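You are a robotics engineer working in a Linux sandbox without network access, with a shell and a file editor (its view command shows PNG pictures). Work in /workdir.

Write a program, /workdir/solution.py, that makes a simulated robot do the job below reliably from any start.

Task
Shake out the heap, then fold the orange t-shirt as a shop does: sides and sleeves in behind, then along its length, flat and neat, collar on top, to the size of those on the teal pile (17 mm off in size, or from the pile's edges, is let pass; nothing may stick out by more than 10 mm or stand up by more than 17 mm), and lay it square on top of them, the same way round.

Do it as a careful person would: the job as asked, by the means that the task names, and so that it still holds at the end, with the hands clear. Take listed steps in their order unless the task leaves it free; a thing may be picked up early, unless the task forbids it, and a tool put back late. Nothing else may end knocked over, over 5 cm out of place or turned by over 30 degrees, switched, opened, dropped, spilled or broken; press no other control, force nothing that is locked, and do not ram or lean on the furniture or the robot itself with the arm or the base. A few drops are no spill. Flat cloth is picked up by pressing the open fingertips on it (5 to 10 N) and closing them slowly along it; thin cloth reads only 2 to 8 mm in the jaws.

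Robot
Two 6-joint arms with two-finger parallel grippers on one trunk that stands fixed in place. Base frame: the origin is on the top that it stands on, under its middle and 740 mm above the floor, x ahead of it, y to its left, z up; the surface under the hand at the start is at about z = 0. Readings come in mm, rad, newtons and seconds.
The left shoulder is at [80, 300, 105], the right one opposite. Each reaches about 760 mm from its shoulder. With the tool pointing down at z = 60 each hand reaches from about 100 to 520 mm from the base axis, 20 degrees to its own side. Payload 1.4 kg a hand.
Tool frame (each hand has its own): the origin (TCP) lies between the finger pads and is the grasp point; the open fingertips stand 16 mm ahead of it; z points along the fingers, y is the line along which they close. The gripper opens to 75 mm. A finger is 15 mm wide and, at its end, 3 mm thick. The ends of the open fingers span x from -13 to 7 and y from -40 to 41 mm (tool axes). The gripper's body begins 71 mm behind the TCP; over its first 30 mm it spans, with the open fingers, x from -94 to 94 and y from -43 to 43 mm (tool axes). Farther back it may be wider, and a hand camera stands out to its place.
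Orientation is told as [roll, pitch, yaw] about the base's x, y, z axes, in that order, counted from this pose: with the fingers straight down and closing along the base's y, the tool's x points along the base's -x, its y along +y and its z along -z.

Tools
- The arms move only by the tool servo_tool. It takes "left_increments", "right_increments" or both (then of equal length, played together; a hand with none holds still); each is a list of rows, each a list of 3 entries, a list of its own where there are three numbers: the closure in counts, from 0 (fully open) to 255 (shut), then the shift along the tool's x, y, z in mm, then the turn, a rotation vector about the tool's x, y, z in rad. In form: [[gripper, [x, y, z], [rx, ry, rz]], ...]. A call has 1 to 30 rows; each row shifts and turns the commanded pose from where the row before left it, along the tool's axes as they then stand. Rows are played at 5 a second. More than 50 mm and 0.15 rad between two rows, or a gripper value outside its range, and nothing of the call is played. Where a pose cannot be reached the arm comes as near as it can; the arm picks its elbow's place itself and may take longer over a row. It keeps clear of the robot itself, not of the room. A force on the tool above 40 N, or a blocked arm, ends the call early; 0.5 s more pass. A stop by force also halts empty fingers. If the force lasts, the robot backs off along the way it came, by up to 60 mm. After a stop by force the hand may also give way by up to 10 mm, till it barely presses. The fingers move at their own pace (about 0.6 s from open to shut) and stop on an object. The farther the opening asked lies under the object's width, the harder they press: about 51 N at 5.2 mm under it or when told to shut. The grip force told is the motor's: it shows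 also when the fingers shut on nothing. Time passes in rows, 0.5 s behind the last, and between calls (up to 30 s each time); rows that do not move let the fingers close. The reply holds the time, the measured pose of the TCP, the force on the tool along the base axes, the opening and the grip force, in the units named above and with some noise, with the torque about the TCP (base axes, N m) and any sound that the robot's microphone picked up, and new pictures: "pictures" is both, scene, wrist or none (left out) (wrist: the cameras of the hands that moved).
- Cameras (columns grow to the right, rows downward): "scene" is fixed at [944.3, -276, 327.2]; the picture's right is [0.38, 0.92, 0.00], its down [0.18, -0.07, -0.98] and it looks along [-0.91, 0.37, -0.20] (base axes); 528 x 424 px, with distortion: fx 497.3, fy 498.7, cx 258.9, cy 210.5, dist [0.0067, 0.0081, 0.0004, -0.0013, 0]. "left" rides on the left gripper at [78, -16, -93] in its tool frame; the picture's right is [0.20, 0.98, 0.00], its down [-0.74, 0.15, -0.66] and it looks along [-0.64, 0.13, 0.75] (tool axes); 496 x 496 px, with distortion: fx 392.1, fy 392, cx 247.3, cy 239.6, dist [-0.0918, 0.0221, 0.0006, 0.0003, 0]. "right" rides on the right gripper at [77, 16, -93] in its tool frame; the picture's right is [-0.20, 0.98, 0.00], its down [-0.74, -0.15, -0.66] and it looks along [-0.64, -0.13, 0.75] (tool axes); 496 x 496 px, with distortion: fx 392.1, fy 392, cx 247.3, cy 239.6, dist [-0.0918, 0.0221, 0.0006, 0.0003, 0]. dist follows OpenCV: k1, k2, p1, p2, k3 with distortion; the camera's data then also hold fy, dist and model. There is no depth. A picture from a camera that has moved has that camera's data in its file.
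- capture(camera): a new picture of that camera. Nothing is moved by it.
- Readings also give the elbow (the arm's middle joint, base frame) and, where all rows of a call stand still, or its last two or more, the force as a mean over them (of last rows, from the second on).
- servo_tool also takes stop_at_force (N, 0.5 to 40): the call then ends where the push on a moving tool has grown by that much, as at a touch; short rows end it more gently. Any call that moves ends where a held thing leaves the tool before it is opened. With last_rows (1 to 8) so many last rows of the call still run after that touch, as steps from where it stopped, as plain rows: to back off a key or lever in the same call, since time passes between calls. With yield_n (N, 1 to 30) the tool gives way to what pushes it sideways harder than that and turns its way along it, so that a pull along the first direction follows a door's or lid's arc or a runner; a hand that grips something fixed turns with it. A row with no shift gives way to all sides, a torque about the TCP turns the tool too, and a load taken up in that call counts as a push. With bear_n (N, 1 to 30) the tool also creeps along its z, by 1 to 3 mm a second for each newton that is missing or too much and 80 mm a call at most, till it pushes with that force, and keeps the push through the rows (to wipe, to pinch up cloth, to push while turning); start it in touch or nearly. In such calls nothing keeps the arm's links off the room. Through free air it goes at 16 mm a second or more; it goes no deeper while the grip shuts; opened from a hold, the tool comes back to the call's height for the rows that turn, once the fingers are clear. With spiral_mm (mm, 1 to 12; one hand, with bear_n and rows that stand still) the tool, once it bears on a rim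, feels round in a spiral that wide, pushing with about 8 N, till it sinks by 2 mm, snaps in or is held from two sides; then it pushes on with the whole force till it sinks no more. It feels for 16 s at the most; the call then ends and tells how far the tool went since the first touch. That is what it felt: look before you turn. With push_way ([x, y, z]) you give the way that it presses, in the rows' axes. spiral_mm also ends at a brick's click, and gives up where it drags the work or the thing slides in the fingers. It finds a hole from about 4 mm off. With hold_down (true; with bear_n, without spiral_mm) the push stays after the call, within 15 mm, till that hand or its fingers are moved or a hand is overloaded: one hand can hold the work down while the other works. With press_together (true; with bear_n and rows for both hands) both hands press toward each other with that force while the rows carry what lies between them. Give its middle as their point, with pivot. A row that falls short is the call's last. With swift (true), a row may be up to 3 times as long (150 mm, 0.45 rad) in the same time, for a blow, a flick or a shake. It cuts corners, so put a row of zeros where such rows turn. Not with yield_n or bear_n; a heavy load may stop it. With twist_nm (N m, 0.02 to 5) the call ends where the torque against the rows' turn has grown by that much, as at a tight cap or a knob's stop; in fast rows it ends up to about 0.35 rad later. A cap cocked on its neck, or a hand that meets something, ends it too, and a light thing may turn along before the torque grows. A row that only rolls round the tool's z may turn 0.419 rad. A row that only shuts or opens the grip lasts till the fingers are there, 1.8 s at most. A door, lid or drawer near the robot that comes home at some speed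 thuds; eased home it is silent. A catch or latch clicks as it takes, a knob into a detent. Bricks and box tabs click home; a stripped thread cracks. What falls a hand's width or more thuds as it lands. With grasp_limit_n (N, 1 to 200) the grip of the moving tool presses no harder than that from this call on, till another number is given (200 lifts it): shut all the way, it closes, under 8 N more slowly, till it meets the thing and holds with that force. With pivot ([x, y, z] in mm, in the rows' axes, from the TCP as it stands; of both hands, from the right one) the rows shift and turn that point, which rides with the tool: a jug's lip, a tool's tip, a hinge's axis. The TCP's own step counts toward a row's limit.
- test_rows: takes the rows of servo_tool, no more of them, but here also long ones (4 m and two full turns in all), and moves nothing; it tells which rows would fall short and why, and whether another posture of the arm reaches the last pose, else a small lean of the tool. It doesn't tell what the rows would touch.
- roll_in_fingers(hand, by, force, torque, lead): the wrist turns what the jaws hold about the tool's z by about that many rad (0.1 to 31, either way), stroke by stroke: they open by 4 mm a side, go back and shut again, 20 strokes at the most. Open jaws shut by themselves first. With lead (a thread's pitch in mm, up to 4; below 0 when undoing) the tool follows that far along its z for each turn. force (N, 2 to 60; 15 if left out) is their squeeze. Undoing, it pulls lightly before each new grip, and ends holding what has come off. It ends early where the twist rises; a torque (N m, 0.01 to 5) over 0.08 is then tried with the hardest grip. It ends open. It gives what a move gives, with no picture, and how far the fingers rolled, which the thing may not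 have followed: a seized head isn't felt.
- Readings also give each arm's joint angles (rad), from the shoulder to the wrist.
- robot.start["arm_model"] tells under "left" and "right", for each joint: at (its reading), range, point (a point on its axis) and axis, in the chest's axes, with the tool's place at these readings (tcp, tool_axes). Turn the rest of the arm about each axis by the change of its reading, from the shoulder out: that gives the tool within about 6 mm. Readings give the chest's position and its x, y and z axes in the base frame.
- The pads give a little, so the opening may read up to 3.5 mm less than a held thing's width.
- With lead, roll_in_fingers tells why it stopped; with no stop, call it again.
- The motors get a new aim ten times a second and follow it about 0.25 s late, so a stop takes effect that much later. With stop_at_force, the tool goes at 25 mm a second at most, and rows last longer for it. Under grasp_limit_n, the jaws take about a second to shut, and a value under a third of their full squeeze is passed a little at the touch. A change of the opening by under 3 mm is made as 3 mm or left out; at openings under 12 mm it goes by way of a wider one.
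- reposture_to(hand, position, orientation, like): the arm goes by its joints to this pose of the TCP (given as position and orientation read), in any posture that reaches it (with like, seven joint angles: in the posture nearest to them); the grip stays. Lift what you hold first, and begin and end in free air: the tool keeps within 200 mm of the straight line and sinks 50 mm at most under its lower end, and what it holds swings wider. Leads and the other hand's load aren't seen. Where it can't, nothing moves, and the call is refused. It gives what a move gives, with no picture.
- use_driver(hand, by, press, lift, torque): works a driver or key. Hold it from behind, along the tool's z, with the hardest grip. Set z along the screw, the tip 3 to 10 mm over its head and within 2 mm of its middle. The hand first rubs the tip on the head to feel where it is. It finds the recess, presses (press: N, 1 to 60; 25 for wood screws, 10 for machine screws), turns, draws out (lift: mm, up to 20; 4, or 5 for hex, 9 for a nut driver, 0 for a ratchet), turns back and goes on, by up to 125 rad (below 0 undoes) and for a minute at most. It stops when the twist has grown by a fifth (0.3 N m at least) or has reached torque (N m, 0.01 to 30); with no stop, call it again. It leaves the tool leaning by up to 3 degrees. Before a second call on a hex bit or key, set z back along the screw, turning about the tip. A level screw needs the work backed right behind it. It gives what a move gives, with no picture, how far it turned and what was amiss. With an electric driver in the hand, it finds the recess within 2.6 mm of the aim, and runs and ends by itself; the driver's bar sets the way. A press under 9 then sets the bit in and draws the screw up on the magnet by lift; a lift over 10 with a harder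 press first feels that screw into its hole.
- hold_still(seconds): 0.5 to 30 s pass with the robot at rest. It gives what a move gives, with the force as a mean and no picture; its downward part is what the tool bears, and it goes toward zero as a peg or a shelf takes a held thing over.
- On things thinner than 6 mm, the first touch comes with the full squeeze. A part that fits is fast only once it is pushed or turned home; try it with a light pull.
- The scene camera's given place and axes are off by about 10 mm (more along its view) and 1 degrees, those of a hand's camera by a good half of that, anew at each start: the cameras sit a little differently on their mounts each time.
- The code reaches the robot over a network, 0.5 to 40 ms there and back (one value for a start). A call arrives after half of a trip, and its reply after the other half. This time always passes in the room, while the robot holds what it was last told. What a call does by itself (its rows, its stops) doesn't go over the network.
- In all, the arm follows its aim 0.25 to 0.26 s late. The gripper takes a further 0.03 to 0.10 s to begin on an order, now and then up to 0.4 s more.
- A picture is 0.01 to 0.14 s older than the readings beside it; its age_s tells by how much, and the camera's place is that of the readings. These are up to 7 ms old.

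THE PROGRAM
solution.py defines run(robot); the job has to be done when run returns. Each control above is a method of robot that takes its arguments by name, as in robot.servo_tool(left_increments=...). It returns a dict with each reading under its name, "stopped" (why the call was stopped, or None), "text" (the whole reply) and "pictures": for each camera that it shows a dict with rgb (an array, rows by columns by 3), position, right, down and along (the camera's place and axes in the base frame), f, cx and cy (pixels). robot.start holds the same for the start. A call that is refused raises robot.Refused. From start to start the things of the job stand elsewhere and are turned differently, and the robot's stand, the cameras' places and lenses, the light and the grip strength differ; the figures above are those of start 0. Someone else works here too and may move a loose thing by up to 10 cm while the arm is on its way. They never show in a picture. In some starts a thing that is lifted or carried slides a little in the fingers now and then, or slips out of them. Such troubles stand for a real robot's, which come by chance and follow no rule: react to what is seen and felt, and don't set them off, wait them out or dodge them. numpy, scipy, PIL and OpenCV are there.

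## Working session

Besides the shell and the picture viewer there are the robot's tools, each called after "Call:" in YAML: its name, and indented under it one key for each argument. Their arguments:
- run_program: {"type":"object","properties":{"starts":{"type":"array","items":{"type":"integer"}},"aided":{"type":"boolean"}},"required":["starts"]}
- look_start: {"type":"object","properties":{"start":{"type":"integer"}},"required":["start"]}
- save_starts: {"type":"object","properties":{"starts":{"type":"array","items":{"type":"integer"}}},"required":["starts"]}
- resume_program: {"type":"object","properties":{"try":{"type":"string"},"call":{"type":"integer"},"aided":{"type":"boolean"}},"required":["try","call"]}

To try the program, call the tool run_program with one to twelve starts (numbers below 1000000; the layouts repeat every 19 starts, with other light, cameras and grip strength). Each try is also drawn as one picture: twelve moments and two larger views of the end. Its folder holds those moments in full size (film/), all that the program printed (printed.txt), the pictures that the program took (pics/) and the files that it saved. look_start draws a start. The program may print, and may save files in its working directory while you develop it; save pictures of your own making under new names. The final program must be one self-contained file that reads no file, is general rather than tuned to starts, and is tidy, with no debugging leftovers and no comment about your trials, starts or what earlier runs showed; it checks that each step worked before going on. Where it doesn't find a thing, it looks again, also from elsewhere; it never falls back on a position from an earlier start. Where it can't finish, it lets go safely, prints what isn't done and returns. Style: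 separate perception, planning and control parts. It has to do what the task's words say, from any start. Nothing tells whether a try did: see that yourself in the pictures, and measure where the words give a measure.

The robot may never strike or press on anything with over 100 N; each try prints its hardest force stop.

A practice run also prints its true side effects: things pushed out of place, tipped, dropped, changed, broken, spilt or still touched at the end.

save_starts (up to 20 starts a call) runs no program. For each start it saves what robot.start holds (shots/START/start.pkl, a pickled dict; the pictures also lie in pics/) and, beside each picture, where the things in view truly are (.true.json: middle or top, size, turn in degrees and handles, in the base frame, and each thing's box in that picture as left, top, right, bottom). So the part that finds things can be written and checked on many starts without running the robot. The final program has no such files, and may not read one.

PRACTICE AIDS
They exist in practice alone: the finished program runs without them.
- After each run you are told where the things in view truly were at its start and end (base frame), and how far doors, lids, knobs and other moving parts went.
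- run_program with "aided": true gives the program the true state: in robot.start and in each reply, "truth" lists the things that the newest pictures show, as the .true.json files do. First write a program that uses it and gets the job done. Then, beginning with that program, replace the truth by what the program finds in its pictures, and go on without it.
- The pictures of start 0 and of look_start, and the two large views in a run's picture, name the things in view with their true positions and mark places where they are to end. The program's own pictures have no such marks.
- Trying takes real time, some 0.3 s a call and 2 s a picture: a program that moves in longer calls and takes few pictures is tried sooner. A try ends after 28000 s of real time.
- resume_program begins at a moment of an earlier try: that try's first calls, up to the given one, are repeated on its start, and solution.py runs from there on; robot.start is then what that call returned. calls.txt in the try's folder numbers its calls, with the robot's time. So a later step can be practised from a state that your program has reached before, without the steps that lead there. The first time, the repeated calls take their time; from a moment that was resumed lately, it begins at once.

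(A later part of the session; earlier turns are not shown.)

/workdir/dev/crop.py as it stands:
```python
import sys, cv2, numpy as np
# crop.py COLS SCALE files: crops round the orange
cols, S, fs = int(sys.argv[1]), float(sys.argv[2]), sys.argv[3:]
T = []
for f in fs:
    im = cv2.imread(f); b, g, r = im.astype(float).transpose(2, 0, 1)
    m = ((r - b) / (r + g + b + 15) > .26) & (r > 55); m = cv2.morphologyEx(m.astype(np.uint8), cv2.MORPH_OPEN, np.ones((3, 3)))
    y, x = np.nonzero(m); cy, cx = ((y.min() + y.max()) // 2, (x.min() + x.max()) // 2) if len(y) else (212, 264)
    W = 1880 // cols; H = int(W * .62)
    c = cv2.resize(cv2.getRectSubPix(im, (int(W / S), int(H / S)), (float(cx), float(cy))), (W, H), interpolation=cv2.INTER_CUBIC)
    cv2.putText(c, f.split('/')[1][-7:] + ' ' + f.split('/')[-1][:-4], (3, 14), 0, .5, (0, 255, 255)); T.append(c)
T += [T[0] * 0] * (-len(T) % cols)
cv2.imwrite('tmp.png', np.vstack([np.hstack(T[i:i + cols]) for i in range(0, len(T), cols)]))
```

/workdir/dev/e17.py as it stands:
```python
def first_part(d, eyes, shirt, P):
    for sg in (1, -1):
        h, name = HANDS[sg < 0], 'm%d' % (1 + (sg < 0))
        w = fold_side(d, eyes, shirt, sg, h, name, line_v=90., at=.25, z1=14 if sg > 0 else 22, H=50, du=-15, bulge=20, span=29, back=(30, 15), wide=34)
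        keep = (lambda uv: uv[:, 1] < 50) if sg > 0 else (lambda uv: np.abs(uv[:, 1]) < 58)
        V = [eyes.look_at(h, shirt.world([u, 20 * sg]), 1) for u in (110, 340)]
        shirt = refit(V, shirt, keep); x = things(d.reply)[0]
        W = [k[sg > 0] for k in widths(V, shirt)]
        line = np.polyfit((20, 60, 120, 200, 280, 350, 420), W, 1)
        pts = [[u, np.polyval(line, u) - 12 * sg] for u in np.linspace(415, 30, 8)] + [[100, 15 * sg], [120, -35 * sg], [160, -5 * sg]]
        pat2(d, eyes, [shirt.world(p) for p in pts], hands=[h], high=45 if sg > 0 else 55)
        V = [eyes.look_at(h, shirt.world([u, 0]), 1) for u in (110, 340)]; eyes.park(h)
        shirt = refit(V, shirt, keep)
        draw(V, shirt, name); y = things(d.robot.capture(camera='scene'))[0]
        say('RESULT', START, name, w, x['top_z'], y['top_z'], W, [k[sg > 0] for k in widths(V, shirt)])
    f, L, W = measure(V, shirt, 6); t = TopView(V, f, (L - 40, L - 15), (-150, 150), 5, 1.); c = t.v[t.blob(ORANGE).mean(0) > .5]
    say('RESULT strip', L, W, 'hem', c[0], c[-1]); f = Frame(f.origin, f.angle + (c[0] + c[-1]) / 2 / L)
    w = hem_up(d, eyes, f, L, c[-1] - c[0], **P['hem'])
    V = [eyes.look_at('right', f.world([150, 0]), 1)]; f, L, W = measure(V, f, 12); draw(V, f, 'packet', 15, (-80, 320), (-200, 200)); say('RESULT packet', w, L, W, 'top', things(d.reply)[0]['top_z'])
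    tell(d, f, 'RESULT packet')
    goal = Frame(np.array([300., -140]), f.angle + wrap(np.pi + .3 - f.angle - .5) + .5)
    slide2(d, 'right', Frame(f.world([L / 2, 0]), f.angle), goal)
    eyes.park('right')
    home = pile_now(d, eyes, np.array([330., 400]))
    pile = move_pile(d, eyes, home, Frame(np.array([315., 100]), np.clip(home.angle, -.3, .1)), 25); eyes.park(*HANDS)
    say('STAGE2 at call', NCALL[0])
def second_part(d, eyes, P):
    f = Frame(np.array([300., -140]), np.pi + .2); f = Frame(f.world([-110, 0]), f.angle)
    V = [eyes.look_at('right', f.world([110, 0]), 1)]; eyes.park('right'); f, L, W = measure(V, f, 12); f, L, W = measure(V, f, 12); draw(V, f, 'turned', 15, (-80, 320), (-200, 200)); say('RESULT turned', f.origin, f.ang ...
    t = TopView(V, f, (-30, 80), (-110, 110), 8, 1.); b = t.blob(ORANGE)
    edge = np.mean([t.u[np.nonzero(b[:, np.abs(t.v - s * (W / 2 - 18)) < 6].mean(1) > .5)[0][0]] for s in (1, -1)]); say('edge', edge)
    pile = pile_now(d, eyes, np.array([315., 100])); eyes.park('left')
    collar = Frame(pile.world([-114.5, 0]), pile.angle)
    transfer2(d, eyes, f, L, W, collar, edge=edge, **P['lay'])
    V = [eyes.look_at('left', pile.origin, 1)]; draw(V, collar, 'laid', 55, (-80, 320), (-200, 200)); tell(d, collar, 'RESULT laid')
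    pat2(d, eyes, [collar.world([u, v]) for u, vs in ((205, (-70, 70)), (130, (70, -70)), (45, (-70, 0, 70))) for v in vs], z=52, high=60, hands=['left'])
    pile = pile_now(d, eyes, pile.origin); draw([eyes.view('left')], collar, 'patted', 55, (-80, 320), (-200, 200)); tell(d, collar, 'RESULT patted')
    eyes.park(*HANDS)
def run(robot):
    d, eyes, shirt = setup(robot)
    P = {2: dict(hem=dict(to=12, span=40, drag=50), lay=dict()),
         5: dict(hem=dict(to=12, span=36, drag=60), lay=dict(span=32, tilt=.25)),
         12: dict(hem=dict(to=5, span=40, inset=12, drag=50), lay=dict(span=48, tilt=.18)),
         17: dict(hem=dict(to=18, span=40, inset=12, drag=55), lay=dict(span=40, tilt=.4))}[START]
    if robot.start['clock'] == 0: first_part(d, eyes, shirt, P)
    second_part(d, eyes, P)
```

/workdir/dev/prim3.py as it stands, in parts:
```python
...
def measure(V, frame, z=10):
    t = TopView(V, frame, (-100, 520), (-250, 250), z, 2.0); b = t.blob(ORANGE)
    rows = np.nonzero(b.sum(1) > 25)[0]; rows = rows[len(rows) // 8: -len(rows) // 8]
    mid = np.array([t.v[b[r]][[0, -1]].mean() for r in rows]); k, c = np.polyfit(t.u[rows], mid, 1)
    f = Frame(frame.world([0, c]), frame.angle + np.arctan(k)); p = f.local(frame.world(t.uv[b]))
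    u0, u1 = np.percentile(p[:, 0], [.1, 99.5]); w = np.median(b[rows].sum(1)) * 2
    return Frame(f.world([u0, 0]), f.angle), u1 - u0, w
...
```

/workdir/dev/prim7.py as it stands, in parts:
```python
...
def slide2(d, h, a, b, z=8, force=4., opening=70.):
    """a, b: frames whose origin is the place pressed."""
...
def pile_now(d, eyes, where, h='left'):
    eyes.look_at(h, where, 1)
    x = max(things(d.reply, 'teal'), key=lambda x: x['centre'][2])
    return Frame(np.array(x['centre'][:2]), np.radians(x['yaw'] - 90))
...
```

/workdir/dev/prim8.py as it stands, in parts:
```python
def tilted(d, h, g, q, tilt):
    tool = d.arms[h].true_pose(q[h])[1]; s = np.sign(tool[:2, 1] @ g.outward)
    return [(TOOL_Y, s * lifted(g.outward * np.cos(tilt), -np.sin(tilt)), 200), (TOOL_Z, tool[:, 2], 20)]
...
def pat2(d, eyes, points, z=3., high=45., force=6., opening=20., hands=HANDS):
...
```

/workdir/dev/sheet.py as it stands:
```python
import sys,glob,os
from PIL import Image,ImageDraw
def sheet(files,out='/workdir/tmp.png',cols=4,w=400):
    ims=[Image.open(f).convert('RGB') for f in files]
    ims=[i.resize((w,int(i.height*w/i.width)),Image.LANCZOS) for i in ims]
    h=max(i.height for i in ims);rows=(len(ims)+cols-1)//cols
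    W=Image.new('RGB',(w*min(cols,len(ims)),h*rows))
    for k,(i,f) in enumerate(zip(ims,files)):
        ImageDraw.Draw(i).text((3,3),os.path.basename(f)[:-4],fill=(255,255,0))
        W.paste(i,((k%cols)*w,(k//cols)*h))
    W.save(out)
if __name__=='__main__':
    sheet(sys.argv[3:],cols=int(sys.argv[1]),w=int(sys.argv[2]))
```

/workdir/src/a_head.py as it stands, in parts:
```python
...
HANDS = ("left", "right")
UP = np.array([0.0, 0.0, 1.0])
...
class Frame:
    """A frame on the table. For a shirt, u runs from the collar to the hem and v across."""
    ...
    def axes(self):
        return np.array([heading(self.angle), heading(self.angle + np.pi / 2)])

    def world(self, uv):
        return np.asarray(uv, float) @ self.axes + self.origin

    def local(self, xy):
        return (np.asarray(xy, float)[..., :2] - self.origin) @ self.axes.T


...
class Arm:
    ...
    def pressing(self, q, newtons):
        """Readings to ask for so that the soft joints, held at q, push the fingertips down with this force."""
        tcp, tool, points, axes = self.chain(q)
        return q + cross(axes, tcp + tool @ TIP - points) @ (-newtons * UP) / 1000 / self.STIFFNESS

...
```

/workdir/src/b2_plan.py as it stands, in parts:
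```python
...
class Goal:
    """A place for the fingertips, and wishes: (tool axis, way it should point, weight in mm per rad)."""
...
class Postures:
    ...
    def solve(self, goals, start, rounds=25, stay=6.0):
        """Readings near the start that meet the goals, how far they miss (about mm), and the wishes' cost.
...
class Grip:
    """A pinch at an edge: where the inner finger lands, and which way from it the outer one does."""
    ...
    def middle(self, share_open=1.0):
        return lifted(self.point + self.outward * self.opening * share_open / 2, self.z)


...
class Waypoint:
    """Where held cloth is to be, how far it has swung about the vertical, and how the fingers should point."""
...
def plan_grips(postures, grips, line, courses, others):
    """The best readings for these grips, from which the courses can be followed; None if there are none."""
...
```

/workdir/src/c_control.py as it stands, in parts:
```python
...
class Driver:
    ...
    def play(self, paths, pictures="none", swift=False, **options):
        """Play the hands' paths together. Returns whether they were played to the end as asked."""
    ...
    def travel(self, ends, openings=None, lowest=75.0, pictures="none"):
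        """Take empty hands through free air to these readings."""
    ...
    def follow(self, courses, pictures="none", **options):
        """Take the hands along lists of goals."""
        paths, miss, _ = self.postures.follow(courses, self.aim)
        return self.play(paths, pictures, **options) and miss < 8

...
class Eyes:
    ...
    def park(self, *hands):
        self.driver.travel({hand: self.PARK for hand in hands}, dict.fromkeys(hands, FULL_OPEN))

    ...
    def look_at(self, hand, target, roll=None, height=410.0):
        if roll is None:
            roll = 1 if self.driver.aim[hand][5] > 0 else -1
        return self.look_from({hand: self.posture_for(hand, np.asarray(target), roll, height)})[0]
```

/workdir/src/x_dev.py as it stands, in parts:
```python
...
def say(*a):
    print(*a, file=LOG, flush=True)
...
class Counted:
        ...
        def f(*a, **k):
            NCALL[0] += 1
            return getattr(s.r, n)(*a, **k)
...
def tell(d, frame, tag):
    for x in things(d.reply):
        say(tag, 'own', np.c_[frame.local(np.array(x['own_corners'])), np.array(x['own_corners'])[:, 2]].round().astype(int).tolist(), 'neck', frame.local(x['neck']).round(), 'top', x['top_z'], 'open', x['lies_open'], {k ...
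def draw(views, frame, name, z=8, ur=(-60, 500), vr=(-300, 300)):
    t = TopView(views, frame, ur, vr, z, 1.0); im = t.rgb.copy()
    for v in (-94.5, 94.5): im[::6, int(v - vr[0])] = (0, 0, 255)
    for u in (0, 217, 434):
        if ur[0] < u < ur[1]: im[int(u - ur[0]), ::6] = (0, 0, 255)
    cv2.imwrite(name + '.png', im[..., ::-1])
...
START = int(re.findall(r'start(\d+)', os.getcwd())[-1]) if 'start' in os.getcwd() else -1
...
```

View /workdir/tmp.png

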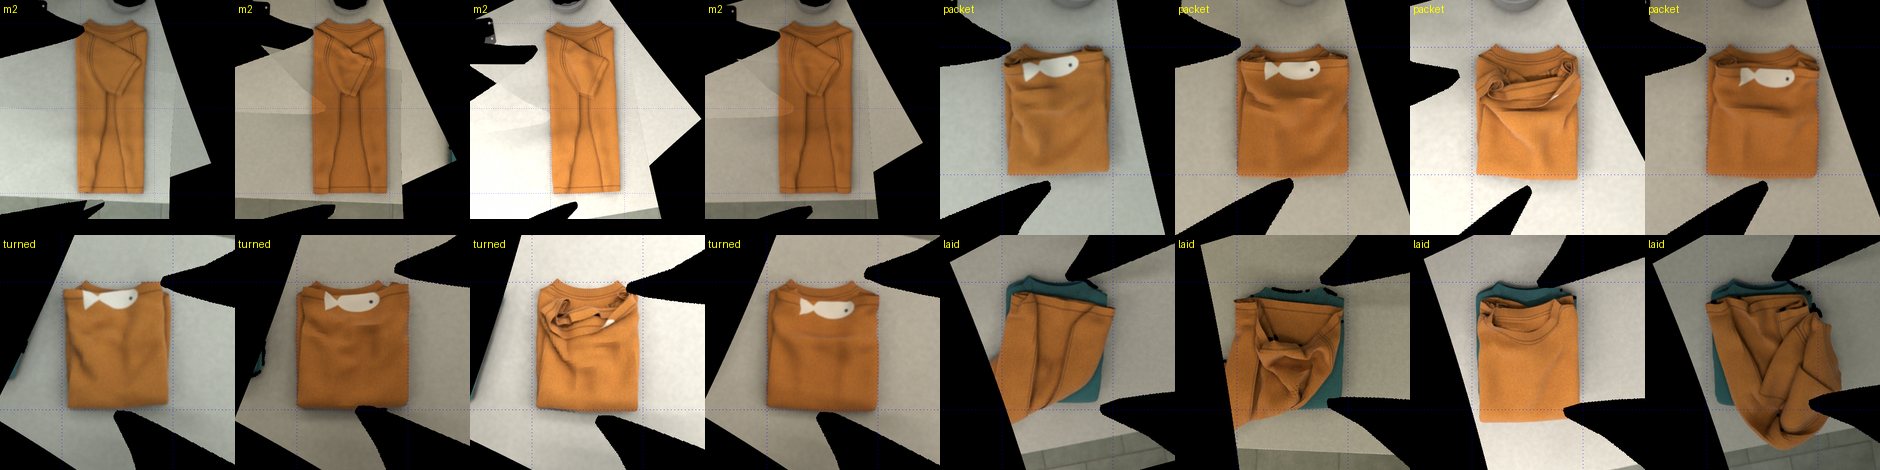

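```bash
cd /workdir && ls runs/022_start12/pics | grep -c . ; ls runs/022_start12/pics | grep scene.png | tr '\n' ' '; ls runs/022_start2/pics | grep scene.png | tr '\n' ' '; P=runs/022_start12/pics; python3 dev/crop.py 4 2.6 $(ls $P/*scene.png | tail -8) && cp tmp.png tmp1.png; python3 dev/sheet.py 4 470 runs/022_start12/laid.png runs/022_start12/patted.png $(ls $P/*left.png | tail -8 | head -2)  $(ls runs/022_start2/pics/*left.png | tail -8 | head -2) $(ls runs/022_start2/pics/*right.png | tail -6 | head -2)
```

```text
116
000_scene.png 026_scene.png 051_scene.png 057_scene.png 058_scene.png 077_scene.png 089_scene.png 090_scene.png 091_scene.png 092_scene.png 093_scene.png 094_scene.png 000_scene.png 026_scene.png 051_scene.png 057_scene.png 058_scene.png 077_scene.png 083_scene.png 095_scene.png 096_scene.png 097_scene.png 098_scene.png 099_scene.png 100_scene.png 
```

View /workdir/tmp1.png

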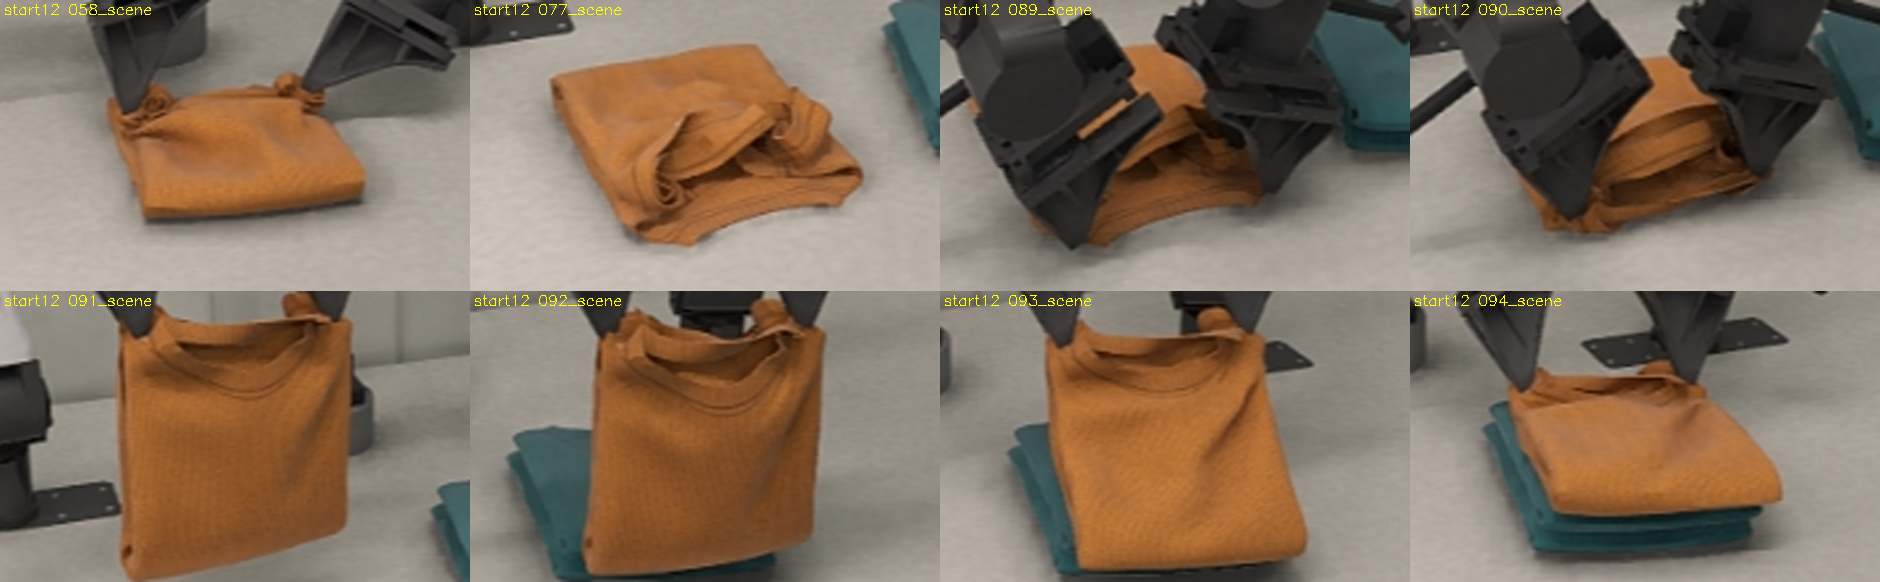

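View /workdir/tmp.png

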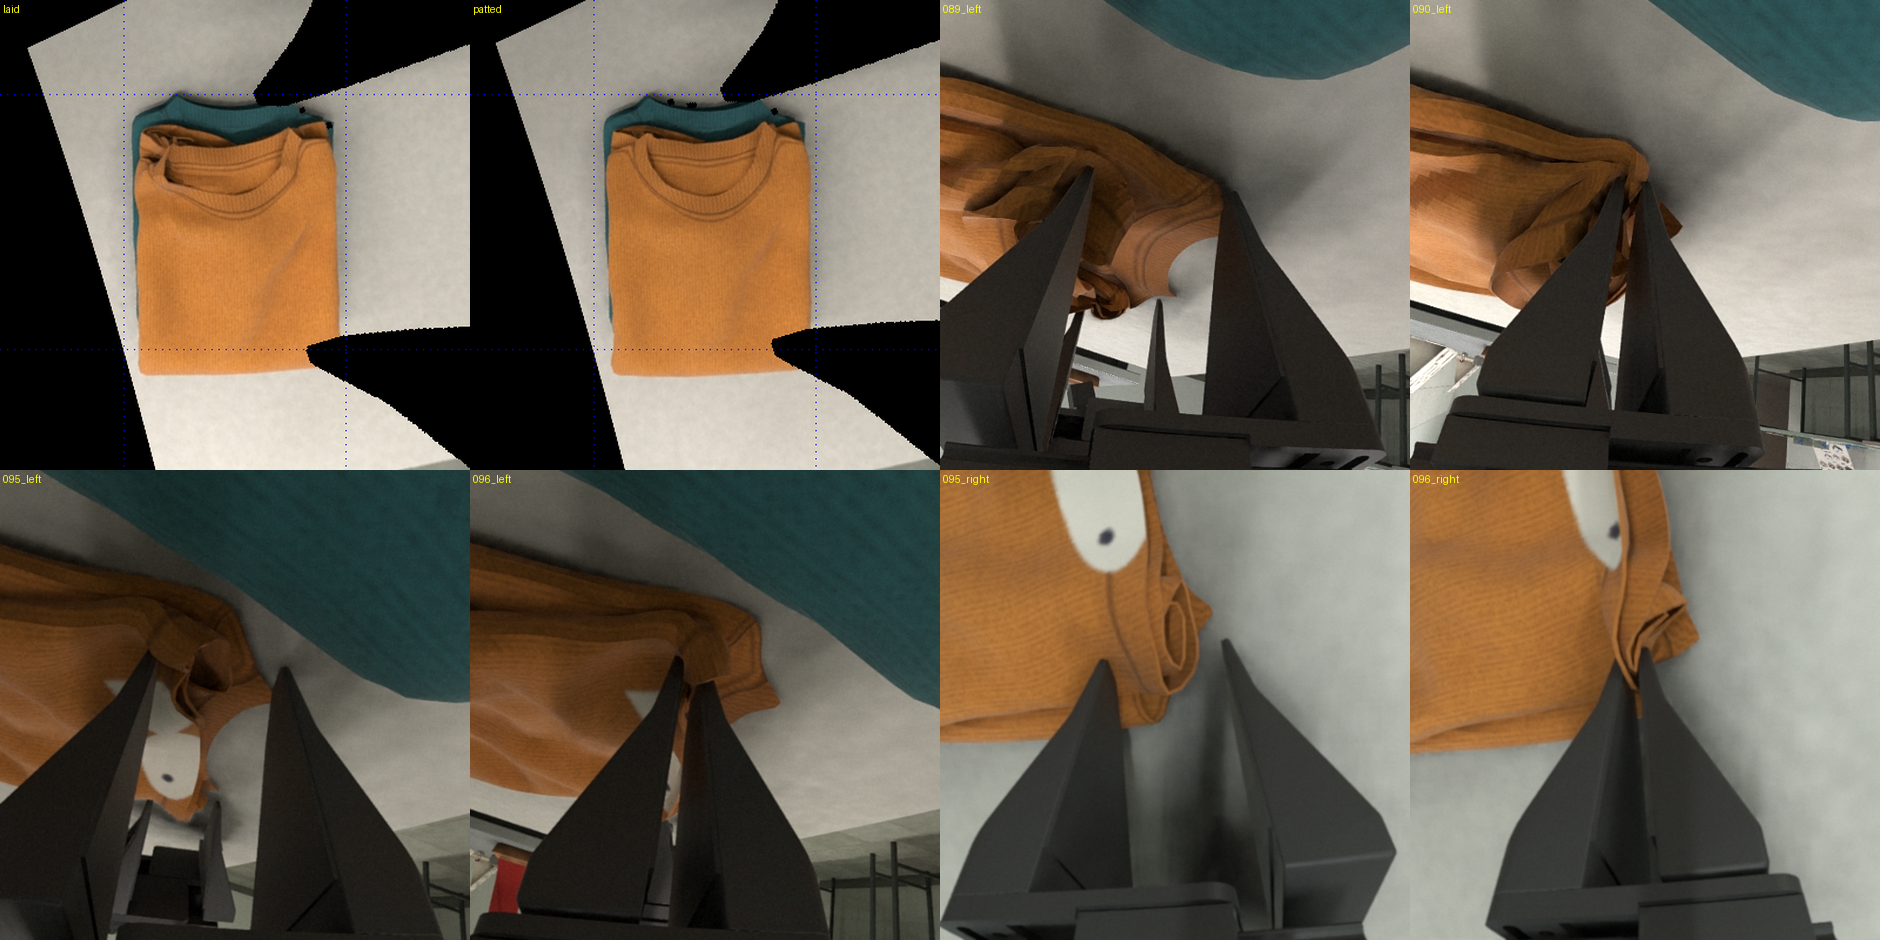

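```bash
cd /workdir && cat >> dev/prim8.py <<'EOF'
def spread(d, eyes, grips, force=6., tilt=-.03, rows=8, high=45):
    line = next(iter(grips.values())).outward; line = np.array([-line[1], line[0]])
    cost, q = plan_grips(d.postures, grips, line, {h: [Waypoint(g.middle(0))] for h, g in grips.items()}, d.aim); say('spread cost', cost)
    if q is None: return
    P = d.postures; wishes = {h: tilted(d, h, g, q, tilt) for h, g in grips.items()}
    a, _, _ = P.solve({h: Goal(g.middle(0) + (high + 20) * UP, wishes[h]) for h, g in grips.items()}, {**d.aim, **q})
    d.travel({h: a[h] for h in grips}, {h: 0 for h in grips}, lowest=high + 20 + max(g.z for g in grips.values()))
    shares = np.r_[0, 0, np.linspace(0, 1, rows + 1)[1:], 1]
    paths, miss, _ = P.follow({h: [Goal(g.middle(0) + z * UP, wishes[h], 0) for z in (high, high * .6, high * .3, 5)] + [Goal(g.middle(s), wishes[h], g.opening * s) for s in shares] + [Goal(g.middle() + z * UP, wishes[h], g.opening) for z in (10, 30, high + 15)] for h, g in grips.items()}, d.aim)
    d.play({h: paths[h][:4] + [(d.arms[h].pressing(x, force), w) for x, w in paths[h][4:-3]] + paths[h][-3:] for h in grips})
EOF
python3 - <<'EOF'
s=open('/workdir/dev/e17.py').read()
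s=s.replace("""    tell(d, f, 'RESULT packet')
""","""    tell(d, f, 'RESULT packet')
    spread(d, eyes, {h: Grip(f.world([95, sg * (W / 2 - 26)]), -f.axes[0], 72, 8) for h, sg in zip(HANDS, (1, -1))}); eyes.park(*HANDS)
    V = [eyes.look_at('right', f.world([150, 0]), 1)]; g, L, W = measure(V, f, 12); draw(V, f, 'spread', 15, (-80, 320), (-200, 200)); say('RESULT spread', f.local(g.origin), L, W); tell(d, f, 'RESULT spread'); f = g
""")
s=s.replace("""    pat2(d, eyes, [collar.world([u, v]) for u, vs in ((205, (-70, 70)), (130, (70, -70)), (45, (-70, 0, 70))) for v in vs], z=52, high=60, hands=['left'])
""","""    spread(d, eyes, {h: Grip(collar.world([85, sg * (W / 2 - 24)]), -collar.axes[0], 72, 52) for h, sg in zip(HANDS, (1, -1))}); eyes.park('right')
    V = [eyes.look_at('left', pile.origin, 1)]; draw(V, collar, 'smoothed', 55, (-80, 320), (-200, 200)); tell(d, collar, 'RESULT smoothed')
    slide2(d, 'left', pile, Frame(pile.world([-15, 10]), pile.angle), z=54, force=3)
    moved = pile_now(d, eyes, pile.origin); say('RESULT pile moved', pile.local(moved.origin), moved.angle - pile.angle)
""")
s=s.replace("(W / 2 - 18))","(W / 2 - 22))")
s=s[:s.index("    P = {2:")]+"""    P = {2: dict(hem=dict(to=26, span=40, drag=45), lay=dict(inset=22, margin=-9, span=46, tilt=.3, close=216)),
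         5: dict(hem=dict(to=26, span=44, drag=50), lay=dict(inset=22, margin=-9, span=42, tilt=.22, close=216)),
         12: dict(hem=dict(to=26, span=42, drag=40), lay=dict(inset=22, margin=-9, span=52, tilt=.2, close=216)),
         17: dict(hem=dict(to=26, span=44, drag=45), lay=dict(inset=22, margin=-6, span=50, tilt=.3, close=216))}[START]
"""+s[s.index("    if robot.start['clock'] == 0"):]
open('/workdir/dev/e17.py','w').write(s)
EOF
dev/mk.sh dev/prim2.py dev/prim3.py dev/prim6.py dev/prim7.py dev/prim8.py dev/e17.py
```

```text
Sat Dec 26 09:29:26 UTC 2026
```

Call:
run_program:
  starts: [2,5,12,17]
  aided: true

```text
start 2: the program ran to its end; ended at 256 s after 95 calls; force stops 0; side effects: tee pile was pushed out of place; picture: runs/023_start2/film.png
truly, at the start (base frame, mm): orange t-shirt middle [288.0, -26.0, 2.0], its own corners (two of the hem, then the upper outer ends) [[514.0, 147.0, 2.0], [524.0, -186.0, 2.0], [181.0, -282.0, 3.0], [166.0, 223.0, 3.0]], the middle of its top edge [85.0, -32.0, 2.0], 100% lying open; folded teal t-shirt middle [337.0, 416.0, 31.0], turned 76.0 degrees; folded teal t-shirt middle [328.0, 416.0, 10.0], turned 73.0 degrees
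truly, at the end (base frame, mm): orange t-shirt middle [373.0, 100.0, 59.0], its own corners (two of the hem, then the upper outer ends) [[244.0, 65.0, 47.0], [253.0, 178.0, 48.0], [330.0, 49.0, 59.0], [406.0, 81.0, 83.0]], the middle of its top edge [345.0, 110.0, 59.0], 26% lying open; folded teal t-shirt middle [323.0, 105.0, 31.0], turned 78.0 degrees; folded teal t-shirt middle [310.0, 110.0, 10.0], turned 78.0 degrees

start 5: the program ran to its end; ended at 246 s after 94 calls; force stops 0; side effects: tee pile was pushed out of place; picture: runs/023_start5/film.png
truly, at the start (base frame, mm): orange t-shirt middle [277.0, 8.0, 2.0], its own corners (two of the hem, then the upper outer ends) [[502.0, 183.0, 2.0], [514.0, -150.0, 2.0], [171.0, -249.0, 3.0], [153.0, 256.0, 3.0]], the middle of its top edge [74.0, 0.0, 2.0], 100% lying open; folded teal t-shirt middle [352.0, 366.0, 31.0], turned 92.0 degrees; folded teal t-shirt middle [342.0, 361.0, 10.0], turned 90.0 degrees
truly, at the end (base frame, mm): orange t-shirt middle [352.0, 118.0, 57.0], its own corners (two of the hem, then the upper outer ends) [[226.0, 21.0, 48.0], [223.0, 127.0, 59.0], [348.0, 62.0, 74.0], [327.0, 152.0, 55.0]], the middle of its top edge [333.0, 206.0, 67.0], 31% lying open; folded teal t-shirt middle [324.0, 94.0, 31.0], turned 93.0 degrees; folded teal t-shirt middle [319.0, 97.0, 10.0], turned 95.0 degrees

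start 12: the program ran to its end; ended at 238 s after 90 calls; force stops 0; side effects: tee pile was pushed out of place; picture: runs/023_start12/film.png
truly, at the start (base frame, mm): orange t-shirt middle [294.0, -8.0, 2.0], its own corners (two of the hem, then the upper outer ends) [[543.0, 131.0, 2.0], [505.0, -200.0, 2.0], [152.0, -246.0, 3.0], [208.0, 255.0, 3.0]], the middle of its top edge [92.0, 14.0, 2.0], 100% lying open; folded teal t-shirt middle [400.0, 511.0, 31.0], turned 73.0 degrees; folded teal t-shirt middle [390.0, 510.0, 10.0], turned 71.0 degrees
truly, at the end (base frame, mm): orange t-shirt middle [316.0, 102.0, 54.0], its own corners (two of the hem, then the upper outer ends) [[231.0, 52.0, 48.0], [225.0, 183.0, 52.0], [290.0, 48.0, 58.0], [277.0, 125.0, 51.0]], the middle of its top edge [217.0, 69.0, 49.0], 27% lying open; folded teal t-shirt middle [299.0, 107.0, 31.0], turned 75.0 degrees; folded teal t-shirt middle [290.0, 110.0, 10.0], turned 75.0 degrees

start 17: the program ran to its end; ended at 253 s after 95 calls; force stops 0; side effects: tee pile was pushed out of place; picture: runs/023_start17/film.png
truly, at the start (base frame, mm): orange t-shirt middle [282.0, -1.0, 2.0], its own corners (two of the hem, then the upper outer ends) [[512.0, 167.0, 2.0], [515.0, -165.0, 2.0], [169.0, -254.0, 3.0], [165.0, 250.0, 3.0]], the middle of its top edge [79.0, -3.0, 2.0], 100% lying open; folded teal t-shirt middle [344.0, 417.0, 31.0], turned 72.0 degrees; folded teal t-shirt middle [335.0, 415.0, 10.0], turned 69.0 degrees
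truly, at the end (base frame, mm): orange t-shirt middle [322.0, 119.0, 53.0], its own corners (two of the hem, then the upper outer ends) [[201.0, 73.0, 50.0], [221.0, 187.0, 47.0], [303.0, 62.0, 53.0], [319.0, 176.0, 56.0]], the middle of its top edge [226.0, 127.0, 51.0], 26% lying open; folded teal t-shirt middle [305.0, 117.0, 31.0], turned 84.0 degrees; folded teal t-shirt middle [293.0, 120.0, 10.0], turned 84.0 degrees
```

```bash
cd /workdir && python3 dev/sheet.py 6 310 $(for s in 2 5 12 17; do for n in packet spread turned laid smoothed patted; do echo runs/023_start$s/$n.png; done; done) && for s in 2 5 12 17; do echo == $s; grep -v '^  \[' runs/023_start$s/log.txt | sed -n '/RESULT strip/,$p' | grep -E 'RESULT|pinched|shift|landed|carry48|edge|STAGE' | cut -c1-170; done
```

```text
== 2
RESULT strip 433.5330249702772 170.0 hem -85.0 84.0
   landed left out -0.2 side 3.9 tipz 5.0 level -0.005
   landed right out -1.9 side -1.0 tipz 4.2 level 0.004
   shift {'left': array([ 9.1, -1.4]), 'right': array([7.4, 1.7])} miss 0.03411315009660624 True [6.8, 8.2]
RESULT packet [6.8, 8.2] 222.22137237108234 174.0 top 42.0
RESULT packet own [[36, 64, 26], [40, -71, 27], [85, 48, 14], [89, -40, 11]] neck [11. -3.] top 42.0 open 0.27 {}
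RESULT spread [-0.9  3.8] 222.59239229321827 174.0
RESULT spread own [[36, 64, 26], [40, -71, 27], [85, 48, 14], [89, -40, 11]] neck [11. -3.] top 42.0 open 0.27 {}
STAGE2 at call 68
RESULT turned [ 404.6 -109.5] 3.3795698247735633 216.2478728206045 174.0
RESULT turned own [[26, 59, 25], [30, -73, 27], [79, 45, 14], [81, -44, 11]] neck [ 4. -5.] top 37.0 open 0.27 {}
edge 3.5
   landed left out 2.4 side 2.3 tipz 10.2 level -0.284
   landed right out 4.5 side -0.6 tipz 10.5 level 0.278
   shift {'left': array([ 6.3, -4.3]), 'right': array([10.6,  4.4])} miss 0.07836607855881168 True [6.8, 5.4]
open pinched own [[35, 57, 19], [43, -68, 24], [78, 45, 14], [81, -40, 11]] neck [15. -7.] top 39.0 open 0.24 {}
carry48 tips [array([58., 68., 64.]), array([ 58., -65.,  63.])] own [[57, -53, 71], [53, 72, 78], [135, -37, 68], [212, 5, 89]] neck [138.  21.] top 119.0 open 0.23 {}
RESULT laid own [[45, -48, 47], [32, 66, 48], [136, -37, 67], [218, 6, 88]] neck [141.  19.] top 114.0 open 0.26 {}
RESULT smoothed own [[46, -57, 48], [31, 57, 48], [130, -49, 68], [209, -7, 85]] neck [138.   8.] top 112.0 open 0.26 {}
RESULT pile moved [0. 0.] 0.0
RESULT patted own [[46, -56, 47], [31, 57, 48], [133, -53, 59], [201, -6, 83]] neck [135.   9.] top 111.0 open 0.26 {}
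== 5
RESULT strip 436.65366685363017 190.0 hem -97.0 93.0
   landed left out -3.5 side 2.3 tipz 3.3 level -0.014
   landed right out -0.6 side -2.4 tipz 4.4 level 0.007
   shift {'left': array([ 8.4, -2.2]), 'right': array([8.7, 2.1])} miss 0.1516146019773525 True [6.7, 6.7]
RESULT packet [6.7, 6.7] 223.5723209063721 192.0 top 55.0
RESULT packet own [[44, 64, 42], [32, -54, 36], [101, 47, 11], [104, -60, 10]] neck [13. -4.] top 55.0 open 0.27 {}
RESULT spread [1.2 3.2] 221.80210911793446 192.0
RESULT spread own [[44, 64, 42], [32, -54, 36], [101, 47, 11], [104, -60, 10]] neck [13. -4.] top 55.0 open 0.27 {}
STAGE2 at call 67
RESULT turned [ 412.  -119.2] 3.3441242975346004 217.9487762030643 194.0
RESULT turned own [[27, 68, 37], [17, -50, 25], [94, 49, 10], [96, -60, 9]] neck [ 6. -2.] top 50.0 open 0.28 {}
edge 11.0
   landed left out 0.5 side 2.3 tipz 6.3 level -0.213
   landed right out 3.0 side -2.2 tipz 8.9 level -0.202
   shift {'left': array([ 4.7, -1.6]), 'right': array([6.5, 2.2])} miss 0.14088913839832914 True [6.3, 4.8]
open pinched own [[49, 74, 28], [35, -49, 11], [93, 48, 10], [96, -59, 9]] neck [18. -7.] top 42.0 open 0.26 {}
carry48 tips [array([59., 74., 62.]), array([ 61., -77.,  64.])] own [[48, -80, 78], [72, 46, 74], [146, -28, 78], [116, 57, 54]] neck [124. 108.] top 101.0 open 0.27 {}
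RESULT laid own [[25, -74, 51], [26, 36, 69], [145, -31, 76], [120, 56, 56]] neck [129. 108.] top 95.0 open 0.3 {}
RESULT smoothed own [[9, -65, 48], [16, 41, 60], [135, -37, 74], [122, 56, 55]] neck [134. 110.] top 95.0 open 0.31 {}
RESULT pile moved [-1.1 -0.9] -0.034906585039886584
RESULT patted own [[9, -65, 48], [16, 41, 59], [135, -35, 74], [121, 57, 55]] neck [132. 110.] top 97.0 open 0.31 {}
== 12
RESULT strip 431.68471467639927 172.0 hem -86.0 84.0
   landed left out -1.7 side 3.9 tipz 4.4 level 0.0
   landed right out -4.8 side -4.1 tipz 3.2 level 0.016
   shift {'left': array([ 3.6, -1.7]), 'right': array([7.7, 1.1])} miss 0.002819995438819917 True [8.3, 6.5]
RESULT packet [8.3, 6.5] 227.87731304551602 172.0 top 48.0
RESULT packet own [[61, 52, 37], [76, -69, 29], [99, 66, 10], [74, -26, 10]] neck [12.  8.] top 48.0 open 0.27 {}
RESULT spread [ 1.  -0.1] 227.00234974013233 172.0
RESULT spread own [[61, 52, 37], [76, -69, 29], [99, 66, 10], [74, -26, 10]] neck [12.  8.] top 48.0 open 0.27 {}
STAGE2 at call 63
RESULT turned [ 423.6 -131.2] 3.2660284469408527 223.14297050873677 174.0
RESULT turned own [[59, 42, 37], [73, -72, 28], [92, 63, 10], [71, -27, 10]] neck [7. 7.] top 50.0 open 0.27 {}
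edge 4.5
   landed left out 1.9 side -1.1 tipz 7.5 level -0.181
   landed right out 1.0 side -1.4 tipz 6.4 level -0.18
   shift {'left': array([ 4.4, -1. ]), 'right': array([-0.6,  2.5])} miss 0.17101055385375794 True [4.8, 6.5]
open pinched own [[72, 47, 29], [68, -68, 7], [99, 58, 8], [74, -28, 8]] neck [40.  7.] top 40.0 open 0.23 {}
carry48 tips [array([62., 63., 65.]), array([ 59., -62.,  66.])] own [[47, -48, 49], [59, 64, 52], [109, -59, 52], [103, 21, 50]] neck [75. -8.] top 86.0 open 0.23 {}
RESULT laid own [[54, -69, 49], [56, 65, 48], [113, -65, 57], [101, 13, 51]] neck [ 42. -44.] top 81.0 open 0.26 {}
RESULT smoothed own [[53, -70, 48], [22, 57, 51], [114, -64, 56], [84, 10, 51]] neck [ 41. -58.] top 75.0 open 0.27 {}
RESULT pile moved [-5.5 -3.1] -0.06981317007977317
RESULT patted own [[53, -70, 48], [22, 57, 52], [111, -63, 58], [84, 10, 51]] neck [ 36. -56.] top 73.0 open 0.27 {}
== 17
RESULT strip 435.42968500809064 182.0 hem -92.0 88.0
   landed left out -2.7 side 3.2 tipz 4.0 level -0.005
   landed right out -3.9 side -1.9 tipz 2.5 level 0.01
   shift {'left': array([11. , -1.5]), 'right': array([9. , 0.7])} miss 0.22628412346399499 True [5.3, 8.6]
RESULT packet [5.3, 8.6] 226.4195766932393 182.0 top 45.0
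RESULT packet own [[36, 67, 29], [52, -73, 34], [98, 62, 11], [104, -60, 8]] neck [13.  4.] top 45.0 open 0.27 {}
RESULT spread [ 1.6 -0.2] 224.26822795259906 182.0
RESULT spread own [[36, 67, 29], [52, -73, 34], [98, 62, 11], [104, -60, 8]] neck [13.  4.] top 45.0 open 0.27 {}
STAGE2 at call 68
RESULT turned [ 416.2 -125.2] 3.319189707596361 224.0003713406717 182.0
RESULT turned own [[26, 64, 27], [43, -75, 30], [92, 63, 11], [97, -61, 7]] neck [6. 4.] top 41.0 open 0.27 {}
edge 8.0
   landed left out 1.7 side 1.7 tipz 9.4 level -0.287
   landed right out 1.6 side -1.3 tipz 10.4 level 0.278
   shift {'left': array([ 9.4, -2.9]), 'right': array([8.7, 2. ])} miss 0.1355554794181684 True [8.9, 7.6]
open pinched own [[44, 67, 26], [46, -69, 20], [88, 61, 11], [92, -59, 8]] neck [16. -0.] top 37.0 open 0.25 {}
carry48 tips [array([57., 70., 62.]), array([ 55., -69.,  62.])] own [[49, -66, 77], [55, 72, 71], [124, -51, 53], [127, 65, 56]] neck [56. 12.] top 91.0 open 0.24 {}
RESULT laid own [[25, -58, 56], [30, 66, 52], [124, -52, 53], [128, 64, 57]] neck [43.  9.] top 84.0 open 0.26 {}
RESULT smoothed own [[-3, -55, 50], [-1, 61, 48], [99, -49, 57], [98, 64, 56]] neck [13.  2.] top 73.0 open 0.26 {}
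RESULT pile moved [-22.    4.6] 0.052359877559829876
RESULT patted own [[-3, -55, 50], [-1, 61, 47], [99, -50, 53], [97, 65, 56]] neck [13.  2.] top 73.0 open 0.26 {}
```

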